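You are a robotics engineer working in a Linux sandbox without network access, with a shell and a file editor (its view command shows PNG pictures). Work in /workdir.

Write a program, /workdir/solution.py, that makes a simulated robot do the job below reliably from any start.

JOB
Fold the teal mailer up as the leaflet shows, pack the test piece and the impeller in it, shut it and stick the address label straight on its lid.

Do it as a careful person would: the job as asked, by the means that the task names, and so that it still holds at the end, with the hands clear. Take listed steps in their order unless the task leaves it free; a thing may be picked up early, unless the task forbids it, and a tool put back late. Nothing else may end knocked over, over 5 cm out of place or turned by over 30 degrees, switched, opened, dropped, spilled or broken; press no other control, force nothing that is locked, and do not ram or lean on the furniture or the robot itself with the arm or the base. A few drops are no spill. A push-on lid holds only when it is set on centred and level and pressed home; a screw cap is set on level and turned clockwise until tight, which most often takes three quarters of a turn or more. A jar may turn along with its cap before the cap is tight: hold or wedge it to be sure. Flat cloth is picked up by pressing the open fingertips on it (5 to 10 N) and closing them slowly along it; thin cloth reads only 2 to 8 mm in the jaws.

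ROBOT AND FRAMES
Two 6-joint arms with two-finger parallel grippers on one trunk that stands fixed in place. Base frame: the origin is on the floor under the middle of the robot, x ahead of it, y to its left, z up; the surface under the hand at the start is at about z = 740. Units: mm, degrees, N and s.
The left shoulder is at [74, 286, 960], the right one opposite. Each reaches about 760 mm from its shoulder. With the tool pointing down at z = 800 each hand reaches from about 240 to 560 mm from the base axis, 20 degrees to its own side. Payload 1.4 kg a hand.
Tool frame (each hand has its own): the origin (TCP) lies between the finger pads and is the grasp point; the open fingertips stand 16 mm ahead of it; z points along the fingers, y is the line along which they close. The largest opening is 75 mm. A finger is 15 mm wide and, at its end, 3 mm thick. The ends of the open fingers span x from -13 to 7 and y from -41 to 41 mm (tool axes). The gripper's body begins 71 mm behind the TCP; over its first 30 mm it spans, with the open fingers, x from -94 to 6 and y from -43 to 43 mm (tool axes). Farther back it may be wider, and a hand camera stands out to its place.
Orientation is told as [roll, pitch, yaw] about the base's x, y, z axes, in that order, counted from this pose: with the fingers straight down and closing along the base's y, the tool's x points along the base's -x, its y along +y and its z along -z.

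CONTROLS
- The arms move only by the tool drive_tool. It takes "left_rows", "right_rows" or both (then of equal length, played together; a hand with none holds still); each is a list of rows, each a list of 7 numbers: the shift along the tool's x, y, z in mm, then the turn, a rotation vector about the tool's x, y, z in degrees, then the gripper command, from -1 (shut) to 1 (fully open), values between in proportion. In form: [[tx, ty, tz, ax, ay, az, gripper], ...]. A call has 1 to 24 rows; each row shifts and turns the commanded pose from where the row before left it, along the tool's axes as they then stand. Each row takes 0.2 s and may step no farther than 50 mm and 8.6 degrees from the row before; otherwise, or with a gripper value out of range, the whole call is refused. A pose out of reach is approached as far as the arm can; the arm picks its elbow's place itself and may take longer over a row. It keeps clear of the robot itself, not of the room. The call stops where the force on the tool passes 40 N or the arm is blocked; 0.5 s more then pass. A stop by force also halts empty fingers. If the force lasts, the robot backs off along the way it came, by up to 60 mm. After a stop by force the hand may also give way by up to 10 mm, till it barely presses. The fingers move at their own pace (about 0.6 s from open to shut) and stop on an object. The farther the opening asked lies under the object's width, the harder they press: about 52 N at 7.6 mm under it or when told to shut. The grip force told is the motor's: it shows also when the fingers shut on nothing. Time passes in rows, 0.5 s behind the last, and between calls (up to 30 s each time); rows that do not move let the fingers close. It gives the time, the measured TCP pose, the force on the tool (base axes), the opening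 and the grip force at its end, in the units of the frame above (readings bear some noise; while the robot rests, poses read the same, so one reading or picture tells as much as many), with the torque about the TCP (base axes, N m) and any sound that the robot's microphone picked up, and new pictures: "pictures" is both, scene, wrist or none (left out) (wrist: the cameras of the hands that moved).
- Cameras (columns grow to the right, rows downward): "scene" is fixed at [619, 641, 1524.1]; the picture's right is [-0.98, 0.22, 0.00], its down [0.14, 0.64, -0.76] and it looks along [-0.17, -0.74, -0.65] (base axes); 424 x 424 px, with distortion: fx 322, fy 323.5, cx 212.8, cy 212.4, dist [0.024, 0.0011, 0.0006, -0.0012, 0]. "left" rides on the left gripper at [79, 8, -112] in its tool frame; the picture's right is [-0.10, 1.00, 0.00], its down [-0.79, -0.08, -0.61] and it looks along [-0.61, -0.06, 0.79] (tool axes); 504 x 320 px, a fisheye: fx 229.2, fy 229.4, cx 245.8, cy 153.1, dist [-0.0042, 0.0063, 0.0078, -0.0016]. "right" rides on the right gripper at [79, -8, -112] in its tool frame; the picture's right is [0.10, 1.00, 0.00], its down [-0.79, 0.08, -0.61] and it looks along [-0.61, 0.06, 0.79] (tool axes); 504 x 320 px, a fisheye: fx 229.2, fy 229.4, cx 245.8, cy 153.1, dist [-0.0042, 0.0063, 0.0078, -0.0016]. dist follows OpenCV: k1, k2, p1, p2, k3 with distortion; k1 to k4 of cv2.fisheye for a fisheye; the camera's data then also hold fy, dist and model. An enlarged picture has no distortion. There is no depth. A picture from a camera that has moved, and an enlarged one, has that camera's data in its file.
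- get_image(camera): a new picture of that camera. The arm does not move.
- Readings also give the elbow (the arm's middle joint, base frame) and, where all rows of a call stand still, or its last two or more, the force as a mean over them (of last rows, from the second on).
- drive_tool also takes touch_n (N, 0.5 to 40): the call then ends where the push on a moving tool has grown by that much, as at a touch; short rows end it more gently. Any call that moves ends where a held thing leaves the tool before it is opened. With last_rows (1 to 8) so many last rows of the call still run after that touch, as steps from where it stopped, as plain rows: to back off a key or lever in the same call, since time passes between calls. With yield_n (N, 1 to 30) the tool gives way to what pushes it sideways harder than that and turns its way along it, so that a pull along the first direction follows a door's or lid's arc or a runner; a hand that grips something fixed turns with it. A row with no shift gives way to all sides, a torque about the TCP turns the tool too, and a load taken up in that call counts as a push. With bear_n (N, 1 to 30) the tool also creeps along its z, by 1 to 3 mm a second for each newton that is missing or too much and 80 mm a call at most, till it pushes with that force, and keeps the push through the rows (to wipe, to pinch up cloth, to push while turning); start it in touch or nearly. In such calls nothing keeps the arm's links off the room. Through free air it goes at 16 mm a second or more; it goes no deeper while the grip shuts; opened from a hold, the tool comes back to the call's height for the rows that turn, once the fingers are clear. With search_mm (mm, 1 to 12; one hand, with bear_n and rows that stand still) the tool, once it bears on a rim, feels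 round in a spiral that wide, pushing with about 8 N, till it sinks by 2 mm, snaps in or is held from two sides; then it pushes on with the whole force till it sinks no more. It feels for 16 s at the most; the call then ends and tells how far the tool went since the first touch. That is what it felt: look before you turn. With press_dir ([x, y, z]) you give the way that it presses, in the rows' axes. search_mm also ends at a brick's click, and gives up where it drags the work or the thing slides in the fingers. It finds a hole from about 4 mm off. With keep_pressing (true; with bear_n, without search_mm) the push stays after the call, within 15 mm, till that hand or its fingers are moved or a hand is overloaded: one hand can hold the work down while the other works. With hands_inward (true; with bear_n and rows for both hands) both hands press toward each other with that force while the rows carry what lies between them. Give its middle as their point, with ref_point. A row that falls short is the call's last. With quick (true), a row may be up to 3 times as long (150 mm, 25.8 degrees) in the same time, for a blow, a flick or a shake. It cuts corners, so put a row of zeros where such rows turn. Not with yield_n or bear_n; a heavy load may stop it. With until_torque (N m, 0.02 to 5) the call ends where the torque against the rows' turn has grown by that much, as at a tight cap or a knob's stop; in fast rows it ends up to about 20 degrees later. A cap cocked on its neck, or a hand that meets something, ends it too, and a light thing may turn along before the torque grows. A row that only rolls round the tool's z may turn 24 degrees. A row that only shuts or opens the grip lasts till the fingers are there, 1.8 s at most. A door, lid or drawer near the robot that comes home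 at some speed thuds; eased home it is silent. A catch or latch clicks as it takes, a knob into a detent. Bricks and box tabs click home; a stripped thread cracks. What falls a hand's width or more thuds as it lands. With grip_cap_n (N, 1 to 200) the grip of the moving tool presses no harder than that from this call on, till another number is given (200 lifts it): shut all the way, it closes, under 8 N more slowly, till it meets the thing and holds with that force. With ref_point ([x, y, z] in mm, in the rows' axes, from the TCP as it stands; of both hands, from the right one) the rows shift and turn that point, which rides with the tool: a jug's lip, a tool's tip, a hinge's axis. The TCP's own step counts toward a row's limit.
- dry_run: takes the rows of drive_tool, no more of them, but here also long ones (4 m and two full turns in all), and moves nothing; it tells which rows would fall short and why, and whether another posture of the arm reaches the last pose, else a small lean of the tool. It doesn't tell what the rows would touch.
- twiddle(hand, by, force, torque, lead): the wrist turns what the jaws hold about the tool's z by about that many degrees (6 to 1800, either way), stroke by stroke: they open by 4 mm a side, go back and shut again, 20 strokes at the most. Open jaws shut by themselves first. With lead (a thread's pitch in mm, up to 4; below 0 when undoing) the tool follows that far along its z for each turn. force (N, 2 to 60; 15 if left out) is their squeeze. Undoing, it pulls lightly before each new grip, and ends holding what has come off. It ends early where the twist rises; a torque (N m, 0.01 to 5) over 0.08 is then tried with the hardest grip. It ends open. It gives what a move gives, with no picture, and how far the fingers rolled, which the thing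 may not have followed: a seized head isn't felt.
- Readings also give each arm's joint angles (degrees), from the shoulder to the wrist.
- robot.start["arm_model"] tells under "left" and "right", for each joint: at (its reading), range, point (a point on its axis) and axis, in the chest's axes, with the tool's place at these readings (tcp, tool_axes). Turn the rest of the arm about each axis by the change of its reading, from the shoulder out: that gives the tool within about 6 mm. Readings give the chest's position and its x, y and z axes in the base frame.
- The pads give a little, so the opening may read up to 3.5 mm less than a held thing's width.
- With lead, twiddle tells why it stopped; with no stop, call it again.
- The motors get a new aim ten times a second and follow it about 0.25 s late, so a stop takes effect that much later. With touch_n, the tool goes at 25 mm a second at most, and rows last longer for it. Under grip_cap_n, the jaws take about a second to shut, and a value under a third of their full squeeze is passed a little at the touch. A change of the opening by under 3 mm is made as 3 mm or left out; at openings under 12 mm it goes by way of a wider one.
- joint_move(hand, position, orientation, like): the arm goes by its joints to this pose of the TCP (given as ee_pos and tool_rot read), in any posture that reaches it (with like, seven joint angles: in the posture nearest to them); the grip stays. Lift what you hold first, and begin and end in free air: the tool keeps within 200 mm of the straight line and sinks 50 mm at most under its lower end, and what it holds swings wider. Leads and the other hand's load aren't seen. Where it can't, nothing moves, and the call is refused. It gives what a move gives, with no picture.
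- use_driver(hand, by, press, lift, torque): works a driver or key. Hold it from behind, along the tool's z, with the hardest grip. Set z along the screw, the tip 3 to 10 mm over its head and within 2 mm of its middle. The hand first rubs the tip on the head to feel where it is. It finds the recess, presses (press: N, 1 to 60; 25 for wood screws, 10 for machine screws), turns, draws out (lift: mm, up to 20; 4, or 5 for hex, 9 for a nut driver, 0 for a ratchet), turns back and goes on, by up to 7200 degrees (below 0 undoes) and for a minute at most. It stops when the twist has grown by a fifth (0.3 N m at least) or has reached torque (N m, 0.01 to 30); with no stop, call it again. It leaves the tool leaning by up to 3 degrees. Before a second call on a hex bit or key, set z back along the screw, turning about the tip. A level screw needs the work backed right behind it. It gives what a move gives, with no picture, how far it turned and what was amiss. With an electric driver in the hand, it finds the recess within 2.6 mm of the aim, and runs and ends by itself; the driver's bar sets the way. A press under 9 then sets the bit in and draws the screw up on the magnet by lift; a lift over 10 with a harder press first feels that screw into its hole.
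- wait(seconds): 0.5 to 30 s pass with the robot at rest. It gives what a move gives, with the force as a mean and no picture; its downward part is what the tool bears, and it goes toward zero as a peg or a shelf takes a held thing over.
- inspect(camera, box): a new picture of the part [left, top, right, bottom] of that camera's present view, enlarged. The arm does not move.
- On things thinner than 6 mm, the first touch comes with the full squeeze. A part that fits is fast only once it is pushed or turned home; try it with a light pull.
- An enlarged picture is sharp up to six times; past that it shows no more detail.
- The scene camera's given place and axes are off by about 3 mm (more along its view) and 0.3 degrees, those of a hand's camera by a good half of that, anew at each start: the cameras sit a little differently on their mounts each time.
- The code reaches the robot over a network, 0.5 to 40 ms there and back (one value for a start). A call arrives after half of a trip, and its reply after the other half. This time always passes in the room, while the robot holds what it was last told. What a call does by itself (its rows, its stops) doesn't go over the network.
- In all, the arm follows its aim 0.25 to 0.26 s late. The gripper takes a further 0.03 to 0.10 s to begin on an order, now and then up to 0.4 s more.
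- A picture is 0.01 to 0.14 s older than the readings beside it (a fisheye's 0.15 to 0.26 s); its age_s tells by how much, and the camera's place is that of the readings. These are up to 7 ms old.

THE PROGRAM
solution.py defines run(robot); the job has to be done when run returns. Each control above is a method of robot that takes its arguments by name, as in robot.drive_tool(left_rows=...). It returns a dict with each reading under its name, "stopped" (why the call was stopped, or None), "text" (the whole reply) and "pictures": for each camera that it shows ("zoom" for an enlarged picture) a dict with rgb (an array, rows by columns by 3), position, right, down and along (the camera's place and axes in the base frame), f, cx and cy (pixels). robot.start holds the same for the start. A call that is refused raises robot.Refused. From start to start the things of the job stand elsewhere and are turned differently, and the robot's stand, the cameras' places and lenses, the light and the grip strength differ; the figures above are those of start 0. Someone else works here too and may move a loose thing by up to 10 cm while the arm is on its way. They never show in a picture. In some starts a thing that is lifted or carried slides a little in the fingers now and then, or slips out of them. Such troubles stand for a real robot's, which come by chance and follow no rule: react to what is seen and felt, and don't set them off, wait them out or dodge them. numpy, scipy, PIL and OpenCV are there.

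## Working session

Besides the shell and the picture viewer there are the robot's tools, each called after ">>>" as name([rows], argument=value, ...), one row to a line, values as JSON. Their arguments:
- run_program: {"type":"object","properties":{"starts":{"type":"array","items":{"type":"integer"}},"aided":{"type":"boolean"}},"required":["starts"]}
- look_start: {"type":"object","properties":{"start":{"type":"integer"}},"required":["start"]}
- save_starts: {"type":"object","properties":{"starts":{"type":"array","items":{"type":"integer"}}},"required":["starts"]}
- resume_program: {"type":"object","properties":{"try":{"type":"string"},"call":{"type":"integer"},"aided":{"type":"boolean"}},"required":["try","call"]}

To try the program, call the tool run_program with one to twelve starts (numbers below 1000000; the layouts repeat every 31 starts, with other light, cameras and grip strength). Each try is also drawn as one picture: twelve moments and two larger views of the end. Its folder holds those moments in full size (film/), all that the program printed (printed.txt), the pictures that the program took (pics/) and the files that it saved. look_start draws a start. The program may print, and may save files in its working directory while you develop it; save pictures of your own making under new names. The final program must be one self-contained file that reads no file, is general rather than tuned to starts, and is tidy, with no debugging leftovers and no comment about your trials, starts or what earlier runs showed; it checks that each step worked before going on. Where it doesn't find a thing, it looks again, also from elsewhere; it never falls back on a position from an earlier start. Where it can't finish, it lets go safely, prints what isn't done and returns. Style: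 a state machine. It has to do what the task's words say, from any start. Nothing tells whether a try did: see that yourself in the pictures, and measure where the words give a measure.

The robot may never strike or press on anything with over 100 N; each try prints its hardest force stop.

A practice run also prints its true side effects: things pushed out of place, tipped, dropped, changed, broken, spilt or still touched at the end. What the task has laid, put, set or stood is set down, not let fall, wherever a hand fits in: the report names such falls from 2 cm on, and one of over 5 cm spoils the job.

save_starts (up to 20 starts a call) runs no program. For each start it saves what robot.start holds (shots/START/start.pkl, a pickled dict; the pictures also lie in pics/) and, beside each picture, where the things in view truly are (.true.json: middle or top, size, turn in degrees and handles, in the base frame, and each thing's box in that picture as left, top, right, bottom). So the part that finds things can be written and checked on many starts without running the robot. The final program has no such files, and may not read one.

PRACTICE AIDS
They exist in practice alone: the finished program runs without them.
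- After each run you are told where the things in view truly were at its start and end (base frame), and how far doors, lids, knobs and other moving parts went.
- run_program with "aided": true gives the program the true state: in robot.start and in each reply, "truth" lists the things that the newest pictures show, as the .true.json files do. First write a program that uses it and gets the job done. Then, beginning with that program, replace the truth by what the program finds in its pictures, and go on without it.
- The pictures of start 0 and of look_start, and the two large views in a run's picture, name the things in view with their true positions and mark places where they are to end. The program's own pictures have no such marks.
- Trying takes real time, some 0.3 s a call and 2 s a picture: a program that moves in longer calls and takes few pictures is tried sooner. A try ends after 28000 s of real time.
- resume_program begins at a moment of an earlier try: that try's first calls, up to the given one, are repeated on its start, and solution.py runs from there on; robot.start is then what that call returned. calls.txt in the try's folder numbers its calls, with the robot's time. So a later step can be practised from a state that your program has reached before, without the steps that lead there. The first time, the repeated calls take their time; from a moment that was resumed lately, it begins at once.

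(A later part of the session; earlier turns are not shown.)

```bash
cd /workdir; cat fin/i_crease.py fin/y_run.py dev_tail.py mk.py fk.py ld.py
```

```text
# ------------------------------------------- the job: front and back wall

GRIP_X = 30


def front_grip(m, angle, down=0, torque=0, reared=0, force=NOUGHT, depth=22, under=0):
    """The left hand holding the front wall at angle to the table, with the floor reared about the back crease."""
    (c, s), (cr, sr) = cs(angle), cs(reared)
    tip = m.point(GRIP_X, 56.5 - 113 * cr - depth * c + under * s, 1.5 + 113 * sr + depth * s + under * c)
    return Way(tip, pointing(m['yaw'] + 90, angle, 90), force=m.axes @ force - down * EZ, torque=-torque * m.axes[:, 0])


def back_pin(m):
    """The right hand's fingertips on the flat back wall."""
    return Way(m.point(GRIP_X, 85, 3), pointing(m['yaw'] - 100, 42, -90))


class Creasing(Preparing):
    """Bends the front and the back wall till they stay up."""

    def holds_card(self, hand, what):
        if not 1 < self.arms[hand].opening < 9:
            raise Snag(f'the {what} is not in the {hand} jaws')

    def rear_up(self):
        """With the back wall pinned, a finger pushes on the front edge and carries it up."""
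        m, R = self.mailer, pointing(self.mailer['yaw'] + 90, 85, 90)
        pin = back_pin(m)

        def at(y, z, along=0, up=0):
            return Way(m.point(GRIP_X, y, z), R, 40, m.axes @ [0, along, up], finger(R, -m.axes[:, 1], 40))

        self.travel('left', at(-135, 60))
        self.travel('right', pin.free(70 * EZ, 0))
        self.go({'right': [pin.free(10 * EZ), pin, pin.but(force=-18 * EZ)],
                 'left': [at(-127, 8), at(-126, 0), at(-126, 0, 0, -3)]})
        self.go({'left': [at(-120, 0, 3, -3), at(-120, 0, 6, -3)]}, step=3)
        path = []
        for angle in (2, 5, 10, 15, 20, 25, 30, 35, 40):
            (c, s), lift = cs(angle), 0.3 + crease_moment(angle, 182) / 0.177
            path.append(at(56.5 - 175 * c, 175 * s, 5 * c + lift * s, lift * c - 5 * s))
        self.go({'left': [*path, at(-125, 175 * s), at(-150, 175 * s)]}, step=15)

    def take_front(self):
        """Take the reared front wall, bend the back crease with it, and bring the floor down again."""
        m, R = self.mailer, pointing(self.mailer['yaw'] + 90, 25, 90)
        under = [Way(m.point(GRIP_X, y, z), R, 50, at=finger(R, -EZ, 50))
                 for y, z in ((-150, 70), (-135, 12), (-110, 15), (-75, 30))]
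        self.go({'left': under}, turn=8)
        self.go({'left': [front_grip(m, 27, reared=12, under=16).but(gap=0), front_grip(m, 27, reared=12, under=6),
                          *front_grip(m, 27, reared=14).jaws(0)]})
        self.holds_card('left', 'front wall')

        def reared(angle, push):
            c, s = cs(angle)
            return front_grip(m, angle + 10, 0, 0.1, angle, (0, push * s + 0.1 * angle * c, push * c - 0.1 * angle * s))

        self.go({'left': [reared(angle, (crease_moment(angle, 182) - 0.1) / 0.113) for angle in range(20, 91, 10)]})
        self.wait(2)
        self.go({'left': [reared(70, 2), reared(50, 0).free()]})
        pin = back_pin(m)
        self.go({'right': [pin, pin.free(30 * EZ), Way(m.point(GRIP_X, 345, 130), pin.R)]}, step=40)
        self.go({'left': [front_grip(m, 42, reared=25), front_grip(m, 35, 3), front_grip(m, 35, 10, 0.15)]})
        self.holds_card('left', 'front wall')
        self.suppose(front=35, back=50)

    def bend_back(self, most):
        """Push the back wall over to that angle while the left hand holds the front wall."""
        m = self.mailer

        def at(angle, pitch, more=0):
            c, s = cs(angle)
            push = min(crease_moment(angle, 182), 0.0065 * max(0, angle - 45)) * 850 / 54 + more
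            return Way(m.point(GRIP_X, 56.5 + 54 * c + 4 * s, 1.5 + 54 * s - 4 * c), pointing(m['yaw'] - 90, pitch, -90),
                       0, m.axes @ [0, -push * s, push * c])

        path = [at(angle, pitch) for angle, pitch in ((45, 18), (60, 18), (75, 18), (90, 18), (105, 22), (120, 32),
                                                      (135, 46))] + [at(most, most - 90, 8)]
        self.travel('right', path[0].free(m.axes @ [0, 140, 50], 0))
        self.go({'right': [path[0].free(m.axes @ [0, 60, 5]), path[0].free(m.axes @ [0, 10, 0])]}, step=30)
        self.go({'right': path, 'left': [front_grip(m, 35, 12, 0.15, force=-0.3 * EY * (way.force @ m.axes))
                                         for way in path]}, step=10)
        slid = (self.arms['left'].tip() - front_grip(m, 35).tip) @ m.axes[:, 1] * m.axes[:, 1]
        self.press_on('right', unit(path[-1].force), path[-1].tip + slid, 28)
        self.wait(5)
        self.go({'right': [path[-2], at(110, 30).free(), at(80, 25).free(), at(80, 25).free(m.axes @ [0, 60, 30])],
                 'left': [front_grip(m, 35, 8)]}, step=15)
        self.suppose(back=83)

    def crease_back(self):
        self.rear_up()
        self.take_front()
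        for most in (150, 155, 158):
            self.face('right', self.mailer.point(0, 60, 50), 50, 45, 330)
            self.measure(dict(PLACE, back=10, lid=3, flap=3, front=4), 'right', 'left', 'scene')
            if self.mailer['back'] > 76:
                return
            self.bend_back(most)
        raise Snag('the back wall does not stay up')

    def bring_round(self):
        """Bend the front wall, and turn the mailer by it till the lid is at the far side."""
        m, goal = self.mailer, self.folding_place()
        self.aside('right')
        self.go({'left': [front_grip(m, angle, 6, 0.7 * crease_moment(angle, 182)) for angle in range(45, 96, 10)]})
        self.wait(1)
        shift, turn = goal.origin + [25, -25, 0] - m.origin, wrap(goal['yaw'] - 22 - m['yaw'])
        places = [m.but(x=m['x'] + share * shift[0], y=m['y'] + share * shift[1], yaw=m['yaw'] + share * turn, front=52)
                  for share in np.linspace(0, 1, 7)]
        self.go({'left': [front_grip(place, 62, 3, 0.05) for place in places]}, turn=7)
        self.holds_card('left', 'front wall')
        self.mailer, way = places[-1], front_grip(places[-1], 52)
        self.go({'left': [way, *way.jaws(40, 2), way.back(70)]})


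class Job(Creasing):
    pass


# For each state: the next one, and the one to go on from after a snag.
STATES = {
    ('calibrate',): (('find_things',), ('calibrate',)),
    ('find_things',): (('park', 'test piece'), ('find_things',)),
    ('park', 'test piece'): (('park', 'impeller'), ('park', 'test piece')),
    ('park', 'impeller'): (('lay_out',), ('park', 'impeller')),
    ('lay_out',): (('crease_back',), ('lay_out',)),
    ('crease_back',): (('bring_round',), None),
    ('bring_round',): (None, None),
}


def machine(job, state):
    snags = dict.fromkeys(STATES, 0)
    while state:
        following, fallback = STATES[state]
        try:
            getattr(job, state[0])(*state[1:])
            state = following
        except Snag as snag:
            print(f'{state[0]}: {snag}')
            job.let_go()
            snags[state] += 1
            state = fallback if snags[state] < 4 else None


def run(robot):
    machine(Job(robot), ('calibrate',))


# ================= development harness =================
import pickle,base64,traceback,time,zlib,sys
np.set_printoptions(precision=1,suppress=True,linewidth=220)
TRUE={'front':'front wall','back':'back wall','lid':'lid','flap':'tuck flap'}
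for _n,_s in (('+','right '),('-','left ')):
    TRUE.update({k+_n:_s+v for k,v in {'front ear':'front ear','back ear':'back ear','outer':'outer wall','top':'wall top','inner':'inner wall','wing':'lid wing'}.items()})
TRUTH={}; FRESH=set(); SHOTS=[]; MARKS={}; LOG=[]; D=dict(calls=0,t=0,state='')
def log(*a): LOG.append(f"[{D['calls']} {D['t']:.0f}s] "+' '.join(str(x) for x in a))
_print=print
def print(*a): log('PRINT',*a); _print(*a)
def _note(r):
    for t in r.get('truth') or []: k=t['name'].replace('teal mailer ',''); TRUTH[k]=t; FRESH.add(k)
_call=Rig.call
def call(self,name,**k):
    D['calls']+=1
    if name=='drive_tool': FRESH.clear()
    r=_call(self,name,**k); _note(r); D['t']=r.get('time_s',D['t'])
    if r.get('heard'): log('heard',r['heard'])
    if r.get('stopped'): log('STOP',r['stopped'])
    return r
Rig.call=call
_view=Rig.view
def view(self,camera,*a,**k):
    v=_view(self,camera,*a,**k); v.n=len(SHOTS)
    SHOTS.append(dict(pic={**v.picture,'rgb':cv2.imencode('.png',v.picture['rgb'])[1]},eye=v.eye,axes=v.axes,hidden=cv2.imencode('.png',v.hidden)[1],name=camera,state=D['state'],call=D['calls'],truth={k:TRUTH[k] for k in FRESH},
        q={h:a.angles() for h,a in self.arms.items()},pose={h:a.pose() for h,a in self.arms.items()},gap={h:a.opening for h,a in self.arms.items()},mailer=self.things['mailer'].state if 'mailer' in self.things else None))
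    return v
Rig.view=view
def truth_line(m):
    t=TRUTH.get('teal mailer'); out=''
    if t and 'teal mailer' in FRESH: out=f"box {t['centre'][0]:.0f},{t['centre'][1]:.0f},{t['yaw']:.0f} tilt {t['tilt']} err {m['x']-t['centre'][0]:.1f},{m['y']-t['centre'][1]:.1f},{wrap(m['yaw']-t['yaw']):.1f} "
    return out+' '.join(f"{k.replace(' ear','E').replace('ront','').replace('ack','')}={m[k]:.0f}"+(f"/{TRUTH[v]['now']:.0f}" if v in FRESH else '') for k,v in TRUE.items() if abs(m[k])>2.5 or (v in FRESH and abs(TRUTH[v]['now'])>2.5))
def show(job,hand,tag=''):
    a=job.arms[hand]; m=job.mailer; M=m.axes; p=a.tip()
    log('   ',tag,hand[0],'tip',(p-m.origin)@M,'err',(p-a.way.tip)@M,'push',a.push()@M,'gap',a.opening)
_fit=fit
def fit(sheet,views,sigma,search=True):
    out=_fit(sheet,views,sigma,search)
    if D['state']!='calibrate' and isinstance(sheet,Mailer):
        log('   fit',[getattr(v,'n',0) for v in views],f'seen {out[2]:.2f}',truth_line(out[0])); SHOTS[-1]['fit']=out[0].state
        for v in views: SHOTS[v.n]['fit']=out[0].state
    return out
_go=Rig.go
def go(self,paths,*a,**k):
    try: _go(self,paths,*a,**k)
    finally:
        f=traceback.extract_stack()[-2]
        for h in paths: show(self,h,f'{f.name}:{f.lineno}')
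Rig.go=go
_seek=Job.seek
def seek(self,name,*a):
    f=_seek(self,name,*a); t=TRUTH.get(name.replace('label','address label'))
    if t: log('   seek',name,f.origin,'err',f.origin[:2]-t['centre'][:2],'yaw',round(f['yaw'] if name=='label' else f.yaw),t['yaw'])
    return f
Job.seek=seek
def _wrap(name):
    f=getattr(Job,name)
    def g(self,*a,**k):
        if D['state']: return f(self,*a,**k)
        if (name+''.join(str(x) for x in a)).replace(' ','')==STOP: raise KeyboardInterrupt
        D['state']=name; key=name+''.join(str(x) for x in a).replace(' ',''); MARKS.setdefault(key,pickle.dumps((D['calls'],a,{k:v for k,v in self.__dict__.items() if k!='robot'}))); log('==',key); t=time.process_time()
        try: return f(self,*a,**k)
        finally:
            D['state']=''
            if 'mailer' in self.things: log('   end',f'cpu {time.process_time()-t:.0f}',truth_line(self.mailer))
    setattr(Job,name,g)
for _n in {s[0] if isinstance(s,tuple) else s for s in STATES}: _wrap(_n)
import types
_m=types.ModuleType('devsol'); sys.modules['devsol']=_m
for _c in [c for c in list(globals().values()) if isinstance(c,type) and c.__module__==Rig.__module__]: _c.__module__='devsol'; setattr(_m,_c.__name__,_c)
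_run=run
def run(robot):
    _note(robot.start)
    try:
        if RESUME:
            key,blobs=RESUME; D['t']=robot.start['time_s']
            here=np.r_[robot.start['left_ee_pos'],robot.start['right_ee_pos']]
            calls,a,d=min((pickle.loads(zlib.decompress(base64.b64decode(b))) for b in blobs),key=lambda x:norm(np.r_[x[2]['arms']['left'].reading[0],x[2]['arms']['right'].reading[0]]-here))
            job=Job.__new__(Job); job.__dict__.update(d); job.robot=robot; D['calls']=calls; 
            machine(job,[s for s in STATES if ''.join(map(str,s)).replace(' ','')==key][0])
        else: _run(robot)
    except KeyboardInterrupt: pass
    except Exception: print(traceback.format_exc()[-600:])
    open('log.txt','w').write('\n'.join(LOG)+'\n'); pickle.dump(MARKS,open('marks.pkl','wb')); pickle.dump(SHOTS,open('shots.pkl','wb'))
"""mk.py [final | stop=STATE] [RUN[,RUN]:STATE]"""
import sys,glob,pickle,base64,zlib
src=''.join(open(f).read() for f in sorted(glob.glob('/workdir/fin/[a-y]_*.py')))
stop=None; res=None
def build(stop,res): return src+f'\nSTOP={stop!r}\nRESUME={res!r}\n'+open('/workdir/dev_tail.py').read()
if 'final' in sys.argv: out=src
else:
    exec(compile(build(None,None),'solution.py','exec'),{'__name__':'sol'})
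    for a in sys.argv[1:]:
        if a.startswith('stop='): stop=a[5:]
        else:
            runs,key=a.split(':'); res=(key,[])
            for run in runs.split(','):
                d=sorted(glob.glob(f'/workdir/runs/{run}*'))[0]; blob=pickle.load(open(d+'/marks.pkl','rb'))[key]
                res[1].append(base64.b64encode(zlib.compress(blob)).decode()); print('resume',d.split('/')[-1],'call',pickle.loads(blob)[0])
    out=build(stop,res)
compile(out,'solution.py','exec'); open('/workdir/solution.py','w').write(out); print(len(out.split('\n')),'lines')
"""A fake robot: perfect kinematics, drawn pictures of the mailer as the program believes it to be."""
import pickle,glob,json,numpy as np,cv2,sys,time
G={'__name__':'sol'}; exec(compile(open('/workdir/solution.py').read(),'solution.py','exec'),G); globals().update({k:v for k,v in G.items() if not k.startswith('__')})
class Fake:
    class Refused(Exception): pass
    def __init__(s,n):
        s.start=pickle.load(open(f'/workdir/shots/{n}/start.pkl','rb')); s.start['truth']=sum([json.load(open(f))['things'] for f in glob.glob(f'/workdir/shots/{n}/pics/*.true.json')],[])
        s.r={k:v for k,v in s.start.items() if k!='truth'}; s.r['stopped']=None; s.t=0
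        t=[t for t in s.start['truth'] if t['name']=='teal mailer'][0]; s.m=Mailer(x=t['centre'][0],y=t['centre'][1],yaw=t['yaw'])
        s.mount={h:Arm(h,s.start) for h in SIDE}
    def pose(s,h): return np.array(s.r[h+'_ee_pos']),Rotation.from_euler('xyz',s.r[h+'_tool_rot'],degrees=True).as_matrix()*[-1,1,-1]
    def drive_tool(s,**k):
        s.r=dict(s.r); s.t+=.5+.2*len(k.get('left_rows') or k['right_rows']); s.r['time_s']=s.t
        for h in SIDE:
            p,R=s.pose(h)
            for w in k.get(h+'_rows',[]):
                assert norm(w[:3])<=50 and norm(w[3:6])<=8.6 and -1<=w[6]<=1
                p,R=p+R@w[:3],R@from_vector(w[3:6]); s.r[h+'_finger_gap']=(w[6]+1)*37.5
            s.r[h+'_ee_pos'],s.r[h+'_tool_rot']=p,Rotation.from_matrix(R*[-1,1,-1]).as_euler('xyz',degrees=True)
        return s.r
    def wait(s,seconds): s.t+=seconds; return s.r
    def draw(s,cam):
        pic=dict(s.start['pictures'][cam]); eye,axes=pic['position'],camera_axes(pic)
        if cam!='scene': p,R=s.pose(cam); eye,axes=p+R@s.mount[cam].eye,R@s.mount[cam].eye_axes
        pic['rgb']=np.full_like(pic['rgb'],(190,178,160)); pic['rgb'][View(pic,eye,axes).silhouette(s.m)>0]=(40,140,140); return pic
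    def get_image(s,camera): return {'pictures':{camera:s.draw(camera)}}
    def inspect(s,camera,box): return {'pictures':{'zoom':s.draw(camera)}}
def patch(F):
    T={t['name']:t for t in F.start['truth']}
    def seek(self,name,last=None):
        t=T[name.replace('label','address label')]; return Label(x=t['centre'][0],y=t['centre'][1],z=815,yaw=t['yaw']) if name=='label' else Part(t['centre'] if last is None else last,t['yaw'])
    Job.seek=seek; G['is_bare']=lambda *a:True
    def cal(self): self.mailer=F.m; self.spare=20; self.aside('right'); self.aside('left')
    Job.calibrate=cal; Job.measure=lambda self,*a,**k:None; Job.holds_card=lambda *a:None
    Rig.view=lambda self,*a,**k:self
    G['find_part']=lambda job,name:(Part(job.last_seen[name]),1)
    Arm.angles=lambda a:getattr(a,'angles_wanted',None) if hasattr(a,'angles_wanted') else inverse(a.name,*a.reading)
    rd=Arm.read
    def read(a,r):
        rd(a,r)
        if abs(a.opening-40)<.1: a.opening=51
    Arm.read=read; G['show']=lambda *a:None
    pl=Rig.play
    def play(self,steps,**k):
        f=[x for x in traceback.extract_stack() if x.name not in('go','play','travel','g','press_on')][-1]; Q={h:[s[0] for s in steps[h]] if h in steps else [self.arms[h].angles()]*len(next(iter(steps.values()))) for h in SIDE}; bad=[]
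        B={h:[self.arms[h].balls(q,self.arms[h].gap) for q in Q[h]] for h in SIDE}
        d=min((cdist(a[0],b[0])-a[1][:,None]-b[1]).min() for a,b in zip(B['left'],B['right']))
        if d<8: bad.append(f'arms {d:.0f}')
        for h in steps:
            for nm,th,lim in (('trunk',ROOM[0],8),('easel',ROOM[2],5),('table',ROOM[1],-4),('feeder',self.things.get('feeder'),8)):
                d=min((th.distance(c)-r)[3:].min() for c,r in B[h]) if th else 99
                if d<lim: bad.append(f'{h} {nm} {d:.0f}')
            d=min(q[2] for q in Q[h])
            if d<24: bad.append(f'{h} elbow {d:.0f}')
        if bad: log('  !',f.name,f.lineno,*bad)
        return pl(self,steps,**k)
    Rig.play=play
if __name__=='__main__':
    import os; os.makedirs('/tmp/fk',exist_ok=True); os.chdir('/tmp/fk')
    t=time.time(); F=Fake(int(sys.argv[1])); patch(F); G['_print']=lambda *a:None; run(F); sys.stdout.write(f'--- {sys.argv[1]} robot {F.t:.0f} cpu {time.time()-t:.0f} calls {D["calls"]}\n'+''.join(l+'\n' for l in LOG if len(sys.argv)>2 or '==' not in l and ' end ' not in l))
import glob,pickle,json,time,sys,os
os.chdir('/workdir')
exec(''.join(open(f).read() for f in sorted(glob.glob('/workdir/fin/[a-y]_*.py'))),globals())
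np.set_printoptions(precision=1,suppress=True,linewidth=200)
TRUE={'front':'front wall','back':'back wall','lid':'lid','flap':'tuck flap'}
for _n,_s in (('+','right '),('-','left ')):
    TRUE.update({k+_n:_s+v for k,v in {'front ear':'front ear','back ear':'back ear','outer':'outer wall','top':'wall top','inner':'inner wall','wing':'lid wing'}.items()})
def things(n):
    T={}
    for f in glob.glob(f'shots/{n}/pics/*.true.json'):
        for t in json.load(open(f))['things']: T[t['name']]=t
    return T
def reading(r,h): return np.array(r[h+'_ee_pos']),Rotation.from_euler('xyz',r[h+'_tool_rot'],degrees=True).as_matrix()@np.diag([-1.,1,-1])
def overlay(v,sheets,gamma=.75):
    im=(255*np.clip(v.rgb/np.percentile(v.rgb,99),0,1)**gamma).astype('u1'); im[v.hidden>0]=im[v.hidden>0]//2+np.array([50,0,50],'u1')
    for s,col in zip(sheets,((255,0,0),(255,255,0))):
        for p,_ in s.rims(v.eye): cv2.polylines(im,[np.round(v.pixels(p)*8).astype('i4')],True,col,1,cv2.LINE_AA,3)
    return im
def sheet(ims,nc,sc=1):
    ims=[cv2.resize(i,None,fx=sc,fy=sc,interpolation=cv2.INTER_AREA if sc<1 else cv2.INTER_CUBIC) for i in ims]; h,w=max(i.shape[0] for i in ims),max(i.shape[1] for i in ims)
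    M=np.zeros((h*((len(ims)+nc-1)//nc),w*min(nc,len(ims)),3),'u1')
    for k,i in enumerate(ims): M[h*(k//nc):h*(k//nc)+i.shape[0],w*(k%nc):w*(k%nc)+i.shape[1]]=i
    cv2.imwrite('/workdir/pics/m.png',M[...,::-1])

def shot_view(s):
    pic=s['cam']; h=s['name']
    if h=='zoom': v=View(pic,pic['position'],camera_axes(pic))
    else:
        p,R=s['meas'][h]; e=(pic['position']-p)@R; A=R.T@camera_axes(pic); x=s['x'][h]; p,R=s['true'][h]
        v=View(pic,p+R@(x[12:15]+from_vector(x[15:])@e),R@from_vector(x[15:])@A)
    for k in SIDE:
        p,R=s['true'][k]; q=true_inverse(k,p,R,s['x'][k])
        v.hide_gripper(p,R,s['gap'][k],3)
        if k!=h: c,r=bulk(k,q,0,s['x'][k]); v.hide_balls(c[:80],r[:80])
    return v
def truth_mailer(T,m):
    T={t['name'].replace('teal mailer ',''):t for t in T}; st={k:T[v]['now'] for k,v in TRUE.items() if v in T}
    if 'teal mailer' in T: t=T['teal mailer']; st.update(x=t['centre'][0],y=t['centre'][1],yaw=t['yaw'])
    return m.but(**st)
def shots(run):
    S=pickle.load(open(glob.glob(f'/workdir/runs/{run}*')[0]+'/shots.pkl','rb'))
    return S
def sview(s):
    v=View({**s['pic'],'rgb':cv2.imdecode(s['pic']['rgb'],-1)},s['eye'],s['axes']); v.hidden=cv2.imdecode(s['hidden'],-1); return v
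def marks(run,key):
    import types; m=types.ModuleType('devsol'); m.__dict__.update(globals()); sys.modules['devsol']=m
    d=pickle.loads(pickle.load(open(glob.glob(f'/workdir/runs/{run}*')[0]+'/marks.pkl','rb'))[key])[2]; j=Job.__new__(Job); j.__dict__.update(d); return j
```

```bash
cd /workdir; cat src/s1.py src/s2.py src/s3.py
```

```text
HOME={h:P((300,330*SIDE[h],900),rot(EZ,20*SIDE[h])@DOWN) for h in SIDE}
def ease(b,h,w):
    q=tik(h,w.p,w.R,b.x[h]); return min(margin(q),body_clear(h,q)) if margin(q)>0 else margin(q)
def best(b,h,options): return max(options,key=lambda ws:min(ease(b,h,w) for w in ws))
def aside(b,m):
    h='left'; b.swing(right=HOME['right'].but(g=0))
    for name,to in (('impeller',(520,450)),('test piece',(430,480))):
        t=b.truth[name]; p=np.array([*t['centre'][:2],TABLE+4]); to=np.array([*to,TABLE+4])
        a,c=best(b,h,[(P(p,pointing(t['yaw']+k,90,180)),P(to,pointing(10,90,180))) for k in (0,90,180,270)])
        b.swing(left=a.free((0,0,70),75)); b.go(left=[a,a.but(g=40),a,a,a.free((0,0,50))],step=25)
        b.swing(left=c.free((0,0,50))); b.go(left=[c,c.but(g=75),c,c.free((0,0,70))],step=25)
        t['centre'][:2]=to[:2]; t['yaw']=10
def drag(b,m):
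    h='left'; to=Box((410,110),m.yaw)
    w=[P(x.W(0,20,3),pointing(0,90,180)) for x in (m,to)]
    b.swing(left=w[0].free((0,0,50),0)); b.go(left=[w[0].free((0,0,8)),w[0],w[0].but(F=(0,0,-8))])
    f=5*unit(w[1].tip-w[0].tip)
    b.go(left=[w[0].but(F=f-8*EZ),w[1].but(F=f-8*EZ),w[1].but(F=-8*EZ),w[1],w[1].free((0,0,50))])
    m.c[:]=to.c; look(b,m,'left')
GX=30
def held(m,a,r=22,g=None,dn=0,T=0,off=0,F=(0,0,0),fl=0):
    """Front wall in the jaws at a degrees from the table, the floor raised by fl about the back crease."""
    co,si=cs(a); cf,sf=cs(fl)
    return P(m.W(GX,56.5-113*cf-r*co-off*si,1.5+113*sf+r*si-off*co),pointing(m.yaw+90,a,90),g,m.M@F-dn*EZ,T=-T*m.M[:,0])
def pin(m): return P(m.W(GX,85,3),pointing(m.yaw-100,42,-90))
def lift(b,m):
    W,M=m.W,m.M; h='left'; w=pin(m); gap=40; push=5
    R=pointing(m.yaw+90,85,90); at=(1,-np.sign(R[:,1]@M[:,1])*gap/2,16); Q=lambda p,g=None,F=(0,0,0):P(p,R,g,F,at)
    b.swing(right=w.free((0,0,70),0),left=Q(W(GX,-135,60),gap))
    b.go(right=[w.free((0,0,10)),w,w.but(F=-18*EZ)],left=[Q(W(GX,-127,8)),Q(W(GX,-126,0)),Q(W(GX,-126,0),F=-3*EZ)])
    b.go(left=[Q(W(GX,-120,0),F=M@[0,3,-3]),Q(W(GX,-120,0),F=M@[0,push+1,-3])],step=3); show(b,m,h)
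    path=[]
    for a in (2,5,10,15,20,25,30,35,40):
        co,si=cs(a); T=.3+moment(a,182)/.177; path.append(Q(W(GX,56.5-175*co,175*si),F=M@[0,push*co+T*si,-push*si+T*co]))
    b.go(left=path,step=16); show(b,m,h)
    b.go(left=[Q(W(GX,-125,175*si)),Q(W(GX,-150,175*si))],step=15); look(b,m,h,update=False)
def front(b,m):
    W,M=m.W,m.M; h='left'; w=pin(m)
    R=pointing(m.yaw+90,25,90); at=(1,-np.sign(R[2,1])*25,16); Q=lambda p,g=None,F=(0,0,0):P(p,R,g,F,at)
    b.go(left=[Q(W(GX,-150,70),50),Q(W(GX,-135,12)),Q(W(GX,-110,15)),Q(W(GX,-75,30))],turn=8); show(b,m,h)
    b.go(left=[held(m,27,22,0,off=-16,fl=12),held(m,27,22,0,off=-6,fl=12),held(m,27,22,0,fl=14),held(m,27,22,0,fl=14)]); show(b,m,h)
    def up(fl,T=None):
        co,si=cs(fl); n=(moment(fl,182)-.1)/.113 if T is None else T; return held(m,fl+10,fl=fl,F=(0,n*si+.1*fl*co,n*co-.1*fl*si),T=.1)
    b.go(left=[up(a) for a in range(20,91,10)]); b.call('wait',seconds=2); show(b,m,h); look(b,m,update=False)
    b.go(left=[up(70,2),up(50,0).free()])
    b.go(right=[w,w.free((0,0,30)),P(W(GX,345,110),w.R)],step=40); look(b,m,update=False)
    b.go(left=[held(m,42,fl=25),held(m,35,dn=3),held(m,35,dn=10,T=.15)]); show(b,m,h); look(b,m)
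def back(b,m):
    W,M=m.W,m.M
    def push(th,r,al,extra=0):
        co,si=cs(th); n=min(moment(th,182),.0065*max(0,th-45))/r*850+extra
        return P(W(GX,56.5+r*co+4*si,1.5+r*si-4*co),pointing(m.yaw-90,al,-90),F=M@[0,-n*si,n*co])
    w=push(45,56,18)
    b.go(right=[w.free(M@[0,140,50]),w.free(M@[0,60,5]),w.free(M@[0,10,0])],step=30)
    path=[w,push(60,54,18),push(75,54,18),push(90,54,18),push(105,54,22),push(120,54,32),push(135,54,46),push(150,54,60,8)]
    b.go(right=path,left=[held(m,35,dn=12,T=.15,F=.3*w.F@M*[0,-1,0]) for w in path],step=10); show(b,m,'right'); show(b,m,'left')
    hinge=lambda:(b.tip('left')-held(m,35).tip)@M[:,1]*M[:,1]
    b.trim('right',unit(path[-1].F),target=lambda:path[-1].tip+hinge(),limit=28); show(b,m,'right'); b.call('wait',seconds=5); show(b,m,'right'); look(b,m,update=False)
    b.go(right=[push(135,54,46),push(110,54,30).free(),push(80,54,25).free(),push(80,54,25).free(M@[0,50,30])],left=[held(m,35,dn=8)],step=15); m.a.update(back=83,front=35); look(b,m)
def carry(b,m):
    m.a.update(back=83)
    b.go(left=[held(m,a,dn=6,T=moment(a,182)*.7) for a in range(45,96,10)],right=[P((330,-300,900),pointing(60,70,-90))],step=40)
    b.call('wait',seconds=1); b.go(left=[held(m,62,dn=3,T=.05)])
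    to=Box((445,30),-112); path=[]
    for f in np.linspace(0,1,7)[1:]:
        x=Box(m.c+(to.c-m.c)*f,m.yaw+f*((to.yaw-m.yaw+180)%360-180)); path.append(held(x,62,dn=3,T=.05))
    m.c[:]=to.c; m.yaw=to.yaw; m.a['front']=52; b.go(left=path,turn=7); look(b,m,'left',update=False)
    b.go(left=[held(m,52),held(m,52,g=40),held(m,52),held(m,52,90)]); look(b,m,'left',update=False)
    b.swing(left=P((330,250,900),pointing(-30,70,180)),right=P((330,-250,900),pointing(30,70,180))); m.a['front']=52; look(b,m)
STAGES=[aside,drag,lift,front,back,carry]
HAND={1:'right',-1:'left'}
def aimed(m,s,az,al,roll): return pointing(m.yaw+90+s*az,al,-s*roll)
def hold(m,s,a,r=25,g=None,dn=0,T=0,lean=32,tilt=0,F=(0,0,0),up=0):
    """The holder's grip on the front wall while side s is worked on; tilt lifts that side."""
    co,si=cs(a); cl,sl=cs(lean); u=np.array([0,-co,si]); x=np.array([s,0,0.])
    R=frame(x*sl-u*cl,-x*cl-u*sl); p=np.array([-38*s,-56.5,1.5])+r*u
    Q=rot(-s*EY,tilt); e=np.array([-93.3*s,0,0]); p=e+Q@(p-e)+up*EZ
    return P(m.W(*p),m.M@Q@R,g,m.M@F-dn*EZ,T=-T*m.M@Q[:,0])
def worker(m,s,al,lean):
    """Tool pointing inward at al below level, the jaws closing across the side crease, leaning toward the lid."""
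    co,si=cs(al); cl,sl=cs(lean); d=np.array([-s*co,0,-si]); return m.M@frame(d*cl+EY*sl,d*sl-EY*cl)
def take(b,m,s):
    h=HAND[-s]; a=m.a['front']; w=hold(m,s,a,28); out=-w.R[:,2]
    b.swing(**{h:w.free(out*85,36)}); b.go(**{h:[w.free(out*40),w,w.but(g=0),w,w]}); show(b,m,h)
    b.go(**{h:[hold(m,s,x,28,dn=12,T=.0065*(x-a)) for x in np.linspace(a,84,5)[1:]]}); m.a['front']=84; look(b,m,h,update=False)
    to=Box((420,60),-90); b.go(**{h:[hold(to,s,84,28,dn=3,T=.2),hold(to,s,84,28,dn=12,T=.2)]}); m.c[:]=to.c; m.yaw=to.yaw; show(b,m,h); look(b,m,h)
def ears(b,m,s):
    h=HAND[s]; W=m.W
    for name,e,end,turns in (('fear',-1,153,((70,45,110),(58,36,110),(82,36,148),(92,36,165))),('bear',1,166,[(70,45,230)]*3+[(62,45,236)])):
        name+=SIGN[s]
        def at(a,r=43,off=5,load=1):
            R,t=m.frame(name,**{name:a}); n=moment(max(a,0),58)/r*850*load
            return P(R@[s*(90+r),e*(56.5+20),1.5-off]+t,aimed(m,s,*[np.interp(a,(0,95,140,165),x) for x in zip(*turns)]),F=n*R[:,2])
        w=at(min(m.a[name],0)-(30 if e>0 else 15),52); out=-w.R[:,2]
        b.swing(**{h:w.free(out*60,0)})
        b.go(**{h:[w]+[at(a) for a in np.linspace(0,end,9)]},step=14,turn=7); show(b,m,h); b.call('wait',seconds=2); look(b,m,HAND[-s],update=False)
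        w=at(108,load=0); m.a[name]=92; b.go(**{h:[at(135,load=.5),w,w.free(-w.R[:,2]*70)]})
    look(b,m,HAND[-s])
def clasping(m,s,turn=0,tilt=0,up=0,g=None,F=(0,0,0),z=14,y=-3,lean=25):
    """The grip on the ear tips or the finished wall of side s; turn moves it with the back ear, tilt lifts the other side."""
    v=np.array([0,-45,42.]); p=np.array([s*90,y,z])+rot(EX,turn)@v-v
    e=np.array([s*93.3,0,0]); T=rot(s*EY,tilt); p=e+T@(p-e)+up*EZ
    return P(m.W(*p),m.M@T@m.M.T@worker(m,s,90,lean),g,m.M@F)
def upright(b,m,s):
    h=HAND[s]; o=HAND[-s]; H=lambda f=0:hold(m,s,90,28,dn=10,T=.23,F=(0,f,0))
    def at(a,f=0):
        Q=rot(EX,a-90); c=np.array([0,56.5,1.5]); u=Q@(np.array([s*89,18,36])-c)
        return P(m.W(*c+u),m.M@Q@m.M.T@worker(m,s,90,41),F=f*m.M@unit(np.cross(EX,u)))
    a=m.a['back']; w=at(a); out=-w.R[:,2]
    b.swing(**{h:w.free(out*65,34)}); b.go(**{h:[w.free(out*20),w,w.but(g=0),w,w],o:[H()]}); show(b,m,h)
    b.go(**{h:[at(x,3) for x in np.linspace(a,93,5)[1:]]+[at(93,5)]},step=7); show(b,m,h); look(b,m,o,update=False)
    w=at(90); b.go(**{h:[w,w.but(g=26),w,w.free(-w.R[:,2]*12)]}); look(b,m,o)
def clasp(b,m,s):
    h=HAND[s]; o=HAND[-s]
    a=m.a['back']-91; w=clasping(m,s,a,y=-3,z=14)
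    b.go(**{h:[w.free((0,0,20)),w]}); show(b,m,h)
    b.go(**{h:[w.but(g=0),w,w,w,w,w]},kw=dict(grip_cap_n=7)); show(b,m,h); look(b,m,h,update=False)
    for f in (3,6):
        b.go(**{h:[clasping(m,s,1,y=-3,z=14,F=(0,-.3*f,-.95*f))]},step=4); show(b,m,h,f); look(b,m,o,update=False)
    w=b.des[h]; b.go(**{h:[w.but(g=0),w,w]},kw=dict(grip_cap_n=200)); b.go(**{h:[w.but(F=-5*EZ)]}); show(b,m,h)
    v=hold(m,s,90,28); b.go(**{o:[v,v.but(g=30),v,v.free(-v.R[:,2]*70)]}); look(b,m,h)
def raise_side(b,m,s):
    h=HAND[s]; o=HAND[-s]; W,M=m.W,m.M; H=lambda tilt,dn=0,f=0,up=0:clasping(m,-s,0,tilt,up,F=(s*f,0,-dn))
    def at(a,r,al,load=1):
        co,si=cs(a); n=moment(a,117)/r*1000*load
        return P(W(s*(93.3+r*co+3*si),0,1.5+r*si-3*co),worker(m,s,al,30),F=M@[-s*n*si,0,n*co])
    R=worker(m,s,45,30)
    b.swing(**{h:P(W(s*255,-20,90),R)}); b.go(**{o:[H(0,2),H(0,up=4),H(12,up=4)]}); look(b,m,h,update=False)
    b.go(**{h:[P(W(s*240,-15,45),R),P(W(s*200,0,30),R)]},step=25)
    b.go(**{h:[at(30,100,42),at(45,90,34),at(58,85,26),at(70,84,22),at(88,88,22)],o:[H(6,up=3),H(0,4),H(0,8),H(0,8,1),H(0,8,2)]},step=12); show(b,m,h); show(b,m,o); look(b,m,o)
def roll(b,m,s):
    h=HAND[s]; o=HAND[-s]; W,M=m.W,m.M; H=lambda dn,f=0:clasping(m,-s,F=(s*f,0,-dn))
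    up=np.sign(worker(m,s,22,30)[2,1])
    def at(al,gap,z,f=4.5,dn=0,x=96,tip=-1,y=0,lean=30): return P(W(s*x,y,z),worker(m,s,al,lean),gap,M@[-s*f,0,-dn],at=(1,tip*up*gap/2,16))
    b.go(**{h:[at(22,g,90,2,x=97,tip=1) for g in (12,24,36,48,48)]},df=50)
    b.go(**{h:[at(22,48,47,4),at(35,48,46,4.5,1),at(60,48,44,4,2),at(90,48,40,2,3)],o:[H(8,4),H(8,4),H(8,4),H(8,2)]},turn=7); show(b,m,h); look(b,m,o,update=False)
    b.go(**{h:[at(90,42,38,1,3),at(90,36,35,0,3),at(90,26,33,0,3,y=-10,lean=26),at(90,18,31,0,2,y=-20,lean=22),at(90,11,31,0,1,y=-20,lean=22),at(90,11,31,0,1,y=-20,lean=22)],o:[H(8)]}); show(b,m,h); look(b,m,o,update=False)
    R=worker(m,s,90,22); Q=lambda d,f=0,g=None:P(W(s*90,-20,31)+d*R[:,2],R,g,f*R[:,2])
    b.go(**{h:[Q(0,2,0)]+[Q(0,2)]*4},kw=dict(grip_cap_n=12)); show(b,m,h); look(b,m,o,update=False)
    for d,f in ((2,10),(5,16),(9,21),(13,25)):
        b.go(**{h:[Q(d,f)]},step=4); show(b,m,h,f); look(b,m,o,update=False)
    d=(b.tip(h)-Q(0).tip)@R[:,2]; b.go(**{h:[Q(d,3),Q(d,0,30),Q(d),Q(d)]},kw=dict(grip_cap_n=200)); look(b,m,o,update=False)
def swap(b,m,s):
    h=HAND[s]; o=HAND[-s]; w=clasping(m,s); v=b.des[o].free()
    b.go(**{h:[b.des[h].but(g=30),b.des[h].but()]}); look(b,m,o)
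    w=clasping(m,s); b.go(**{h:[w,w.but(g=0),w,w.but(F=-6*EZ)]})
    b.go(**{o:[v,v.but(g=30),v,v.free(-v.R[:,2]*80)]}); b.go(**{o:[b.des[o].but(g=0)]}); look(b,m,h)
def swap1(b,m): swap(b,m,1)
def raise2(b,m): raise_side(b,m,-1)
def roll2(b,m): roll(b,m,-1)
def take1(b,m): take(b,m,-1)
def ears1(b,m): ears(b,m,-1)
def upright1(b,m): upright(b,m,-1)
def clasp1(b,m): clasp(b,m,-1)
def ears2(b,m): ears(b,m,1)
def raise1(b,m): raise_side(b,m,1)
def roll1(b,m): roll(b,m,1)
STAGES+=[take1,ears1,upright1,clasp1,ears2,raise1,roll1,swap1,raise2,roll2]
PARK={h:P((300,60+270*SIDE[h],930),pointing(-25*SIDE[h],70,180)) for h in SIDE}
def release(b,m):
    b.go(**{h:[b.des[h].free(g=30),b.des[h].free(),b.des[h].free(-b.des[h].R[:,2]*85)] for h in SIDE}); look(b,m,'left'); look(b,m,'right')
def seat(b,m,s):
    h=HAND[s]; o=HAND[-s]; R=aimed(m,s,20,75,270); Q=lambda z,f=0,g=None:P(m.W(s*90,0,z),R,g,f*unit(R[:,2]-.5*EZ))
    b.swing(**{h:Q(105,g=0),o:P(m.W(-s*110,-30,120),aimed(m,-s,70,40,180))}); b.go(**{h:[Q(70),Q(67,3)]})
    for f in (8,14,20,26):
        b.go(**{h:[Q(66,f)]}); show(b,m,h,f); look(b,m,o,update=False)
    b.go(**{h:[Q(66),Q(110)]}); look(b,m,o)
def seat1(b,m): seat(b,m,-1)
def seat2(b,m): seat(b,m,1)
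STAGES+=[release,seat1,seat2]
def pack(b,m):
    h='left'; b.swing(right=PARK['right'])
    for name,x in (('test piece',28),('impeller',-33)):
        t=b.truth[name]; p=np.array([*t['centre'][:2],TABLE+5])
        a,=best(b,h,[(P(p,pointing(k,62,180)),) for k in ([t['yaw']+k for k in (0,90,180,270)] if x>0 else [0,15,30])])
        c=P(m.W(x,-6,8),aimed(m,-1,0,62,180)); out=-c.R[:,2]
        b.swing(left=P(m.W(-150,-60,170),c.R,75)); b.swing(left=a.free((0,0,70),75)); b.go(left=[a,a.but(g=40),a,a,a.free((0,0,90))],step=25); show(b,m,h)
        b.swing(left=P(m.W(-150,-50,100),c.R)); b.go(left=[P(m.W(x,-40,100),c.R),P(m.W(x,-12,70),c.R),c.free((0,0,10)),c,c.but(F=-2*EZ)]); show(b,m,h)
        b.go(left=[c.but(g=60),c,c,P(m.W(x,-12,70),c.R),P(m.W(x,-40,100),c.R)]); look(b,m,h); print(b.truth[name])
STAGES+=[pack]
PITCH={1:15,-1:30}; DEPTH={1:62,-1:58}
def edge(m,s,x,n=0,g=None,F=(0,0,0),finger=0,lid=None):
    """A hand at the lid's side s, the jaws across the lid; n is the way in from the lid's middle plane."""
    R,t=m.frame('lid',**({} if lid is None else dict(lid=lid))); c,si=cs(PITCH[s]); T=frame([-s*c,-si,0],[s*si,-c,0])
    return P(R@[s*x,119.5+DEPTH[s],1.5+n]+t,R@T,g,R@F,at=(1,np.sign(T[2,1])*finger,16))
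def grab(b,m):
    w=edge(m,1,62); b.swing(right=edge(m,1,165,g=44),left=PARK['left']); b.go(right=[w,w.but(g=0),w,w]); show(b,m,'right')
def wing(b,m,s):
    h=HAND[s]; o=HAND[-s]; H=b.des[o]; r=42
    def at(a,gap=58):
        c,si=cs(a); n=moment(max(a,0),101)/r*850
        return edge(m,s,82.2+r*c+4*si,r*si-4*c,gap,(-s*n*si,0,n*c*(a<90)),gap/2+1.5)
    w=at(-22).free(g=58); v=edge(m,s,165,-20,58,finger=30.5)
    if s<0: b.swing(**{h:v})
    else: b.go(**{h:[b.des[h].but(g=24),b.des[h].but(),edge(m,s,160),edge(m,s,160,-20,finger=13.5),v]})
    path=[w]+[at(a) for a in (0,22,45,68,90,105)]
    b.go(**{h:path,o:[H.but(F=-w.F) for w in path]},step=14); show(b,m,h); show(b,m,o); look(b,m,h,update=False)
    w=edge(m,s,56,1.5)
    b.go(**{h:[at(120,48),at(135,40),edge(m,s,54,10,28),edge(m,s,55,5,16),w.but(g=0),w,w,w],o:[H]},step=14); show(b,m,h); show(b,m,o); look(b,m,h,update=False)
    m.a['wing'+SIGN[s]]=98
def wing1(b,m): wing(b,m,-1)
def wing2(b,m): wing(b,m,1)
def corner(m,lid,a,gap,r=36,x=10,al=None,F=(0,0,0),g=True):
    """The left hand's near finger on the flap's back, r from its crease."""
    R,t=m.frame('flap',lid=lid,flap=a); T=aimed(m,-1,0,124-lid if al is None else al,90)
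    return P(R@[x,229+r,-2]+t,T,gap,R@F,at=(1,-np.sign(T[:,1]@m.M[:,1])*(gap/2+1.5),16))
def flap(b,m):
    h='left'; L=42
    b.go(left=[b.des[h].but(g=24),b.des[h].but(),edge(m,-1,90,2),edge(m,-1,140,15)]); look(b,m,h)
    b.go(right=[edge(m,1,56,1.5,lid=a) for a in (14,28,L)]); m.a['lid']=L; show(b,m,'right'); look(b,m,h,update=False)
    H=b.des['right']; r=38
    at=lambda a,gap=68:corner(m,L,a,gap,r,F=(0,0,moment(max(a,0),156)/r*850))
    b.swing(left=P(m.W(-120,-60,240),at(0).R,68)); b.go(left=[at(0).free((0,0,40)),at(0).free((0,0,10))])
    path=[at(a) for a in (0,20,40,60,80,95)]
    b.go(left=path,right=[H.but(F=-w.F*[1,1,0]) for w in path],step=12); show(b,m,h); show(b,m,'right'); look(b,m,h,update=False); look(b,m,update=False)
STAGES+=[grab,wing1,wing2,flap]
def vee(m,lid,g=None,F=(0,0,0),x=10,D=31):
    """The corner between lid and flap in the left hand's jaws."""
    R,t=m.frame('lid',lid=lid); T=aimed(m,-1,0,123-lid,90)
    return P(R@[x,229,1.5]+t+D*T[:,2],T,g,m.M@F)
def pinch(b,m):
    h='left'; L=m.a['lid']; H=b.des['right']; w=vee(m,L,52,(0,2,-2))
    b.go(left=[w],right=[H.but(F=.3*H.F)]); show(b,m,h); look(b,m,h,update=False)
    w=vee(m,L,30,(0,0,-1)); b.go(left=[w]*6,right=[H.free()]); show(b,m,h); look(b,m,h,update=False)
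def pinch(b,m):
    h='left'; L=m.a['lid']; H=b.des['right']; w=vee(m,L,54,(0,2,-2))
    b.go(left=[w],right=[H.but(F=.3*H.F)]); show(b,m,h); look(b,m,h,update=False)
    w=vee(m,L,30,(0,0,-1)); b.go(left=[w]*6,kw=dict(grip_cap_n=15)); b.go(right=[H.free()]); show(b,m,h); look(b,m,h,update=False)
    b.go(right=[H.free(g=22),H.free(),edge(m,1,90,2),edge(m,1,135,5)]); show(b,m,h); look(b,m,'right',update=False)
def shut(b,m):
    h='left'; L=m.a['lid']
    for a in (50,57,64):
        b.go(left=[vee(m,a,F=(0,0,-2))]); show(b,m,h); look(b,m,'right',update=False)
    def at(a,gap,f=3,al=59):
        R,t=m.frame('lid',lid=a); T=aimed(m,-1,0,al,90)
        return P(R@[10,229-37,0]+t,T,gap,f*R[:,2],at=(1,np.sign(T[:,1]@m.M[:,1])*gap/2,16))
    b.go(left=[at(65,44),at(66,52),at(68,60),at(70,66)]); show(b,m,h); look(b,m,'right',update=False)
    for a,f in ((78,4),(86,6),(90,10),(90,18)):
        b.go(left=[at(a,66,f)]); show(b,m,h); look(b,m,'right',update=False)
    b.go(left=[at(90,66,0),at(90,66,0).free((0,0,60))]); look(b,m,'right'); b.call('wait',seconds=10); look(b,m,'right'); look(b,m)
STAGES+=[pinch,shut]
def turn(b,m):
    to=Box((465,-10),-62)
    def at(x,s,out=0,f=0,up=0): return P(x.W(s*(97+out),0,42+up),aimed(x,s,55+s*(-90-x.yaw)*.8,50,180),0,x.M@[-s*f,0,0])
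    both=lambda x,**k:{HAND[s]:at(x,s,**k) for s in (1,-1)}
    b.go(right=[b.des['right'].free((0,-40,40),0)],left=[b.des['left'].free((0,0,40),0)]); b.swing(**both(m,out=30,up=70))
    way=[both(m,out=15),both(m),both(m,f=6)]+[both(Box(m.c+(to.c-m.c)*f,m.yaw+(to.yaw-m.yaw)*f),f=6) for f in (.25,.5,.75,1)]+[both(to),both(to,out=15),both(to,out=30,up=70)]
    b.go(**{h:[w[h] for w in way] for h in SIDE},step=14); m.c[:]=to.c; m.yaw=to.yaw; look(b,m,'left')
def lab(b,cam='left',box=None):
    if FAKE: return
    r=b.call('get_image',camera=cam) if box is None else b.call('inspect',camera=cam,box=box); m=NOW['m']
    for t in r['truth']:
        if t['name']=='address label':
            x=b.truth['teal mailer']; print('   label',rot(EZ,-x['yaw'])@(np.array(t['centre'])-[*x['centre'][:2],TABLE]),t['yaw']-x['yaw'],t['tilt'],t['foot_top_z'],'box',x['centre'],x['yaw'],'gap',b.r['right_finger_gap'])
def peel(b,m):
    t=b.truth['address label']; c=np.array(t['centre']); L=rot(EZ,t['yaw']+90); h='right'
    B=L@rot(EY,55); z=B@[*cs(0),0]; n=B[:,2]; R=np.stack([np.cross(n,z),n,z],1)
    Q=lambda x,z,gap:P(c+L@[-45+x,0,z],R,gap,at=(1,-gap/2,16))
    b.swing(right=Q(-20,60,50)); b.go(right=[Q(-12,0,50),Q(5,-13,50)],step=12); show(b,m,h)
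    b.go(right=[Q(10,-11,50),Q(12,-5,50),Q(13,0,50)]+[Q(13,2,g) for g in (42,34,26,19,12,6,0,0,0)],step=4); lab(b,'right')
    b.go(right=[Q(17,15,0),Q(24,30,0),Q(38,55,0),Q(45,75,0),Q(45,110,0)],step=8); lab(b,'right')
def stick(b,m):
    h='right'; W,M=m.W,m.M; t=b.truth['address label']; p,R=b.true(h); X=25; Z=66
    G=np.stack([EZ,EX,EY],1); c=np.array(t['centre']); print((c-p-R@[1,0,16])@R@G)
    def at(y,z,pitch=32,g=None,F=(0,0,0)): return P(W(X,y,z),M@rot(EZ,90)@rot(EY,pitch)@G.T,g,M@F)
    b.swing(right=at(-19,Z+90),left=P(W(-60,20,Z+70),aimed(m,-1,95,48,180),0))
    b.go(right=[at(-19,Z+55)]); show(b,m,h); lab(b)
    b.go(right=[at(-19,Z+42)],step=4); show(b,m,h); lab(b)
    b.go(right=[at(-23,Z+32),at(-27,Z+20),at(-29.5,Z+10),at(-30,Z+6)],step=4); show(b,m,h); lab(b)
    Rl=aimed(m,-1,95,48,180); Q=lambda x,y,z,f=0:P(W(x,y,Z+z),Rl,F=f*Rl[:,2])
    b.go(left=[Q(X,28,25),Q(X,28,0),Q(X,28,-2,8)],step=15); show(b,m,'left'); lab(b)
    b.go(right=[at(-30,Z+12,g=12),at(-30,Z+12)]); lab(b)
    b.go(right=[at(-40,Z+12),at(-55,Z+14)],step=4); show(b,m,h); lab(b)
    b.go(right=[at(-80,Z+40)]); lab(b,'right')
    b.go(left=[Q(X,28,0),Q(X,28,40)]); lab(b); look(b,m)
STAGES+=[turn,peel,stick]
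```

```bash
cd /workdir; python3 mk.py; ls shots | tr '\n' ' '; time (seq 0 30 | xargs -P 2 -I{} sh -c 'OMP_NUM_THREADS=1 OPENBLAS_NUM_THREADS=1 timeout 500 python3 fk.py {} > /tmp/fk_{}.txt 2>&1'); for i in $(seq 0 30); do grep -v "put.*left table" /tmp/fk_$i.txt | cut -c1-160 | head -6; done
```

```text
1482 lines
0 1 10 11 12 13 14 15 16 17 18 19 2 20 21 22 23 24 25 26 27 28 29 3 30 4 5 6 7 8 9 --- 0 robot 159 cpu 13 calls 54
--- 1 robot 155 cpu 13 calls 54
--- 2 robot 146 cpu 12 calls 52
--- 3 robot 146 cpu 11 calls 52
--- 4 robot 29 cpu 2 calls 19
[3 6s] PRINT park: the test piece cannot be moved out of the way
[7 11s] PRINT park: the test piece cannot be moved out of the way
[11 16s] PRINT park: the test piece cannot be moved out of the way
[15 22s] PRINT park: the test piece cannot be moved out of the way
--- 5 robot 158 cpu 12 calls 56
--- 6 robot 152 cpu 15 calls 56
[43 109s]   ! bend_back 1324 right feeder 1
[45 115s]   ! bend_back 1325 right feeder -11
--- 7 robot 138 cpu 11 calls 52
--- 8 robot 141 cpu 13 calls 52
[42 107s]   ! bend_back 1325 right feeder 5
--- 9 robot 167 cpu 13 calls 57
--- 10 robot 139 cpu 12 calls 51
--- 11 robot 148 cpu 10 calls 52
[42 113s]   ! bend_back 1325 right feeder -14
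--- 12 robot 141 cpu 9 calls 52
--- 13 robot 156 cpu 15 calls 54
[42 113s]   ! bend_back 1324 right feeder 3
--- 14 robot 156 cpu 12 calls 54
--- 15 robot 161 cpu 18 calls 57
--- 16 robot 165 cpu 19 calls 57
--- 17 robot 143 cpu 15 calls 52
[42 109s]   ! bend_back 1325 right feeder -1
--- 18 robot 139 cpu 14 calls 51
--- 19 robot 153 cpu 15 calls 53
--- 20 robot 149 cpu 15 calls 54
[15 24s]   ! pick 1125 left trunk -1
--- 21 robot 144 cpu 11 calls 53
--- 22 robot 136 cpu 12 calls 49
--- 23 robot 134 cpu 12 calls 49
--- 24 robot 160 cpu 14 calls 55
--- 25 robot 147 cpu 12 calls 52
--- 26 robot 157 cpu 14 calls 54
--- 27 robot 144 cpu 11 calls 52
[40 102s]   ! bend_back 1324 right feeder 5
--- 28 robot 167 cpu 15 calls 57
--- 29 robot 143 cpu 14 calls 51
--- 30 robot 138 cpu 9 calls 49
real	3m32.148s
user	6m51.617s
sys	0m4.435s
```

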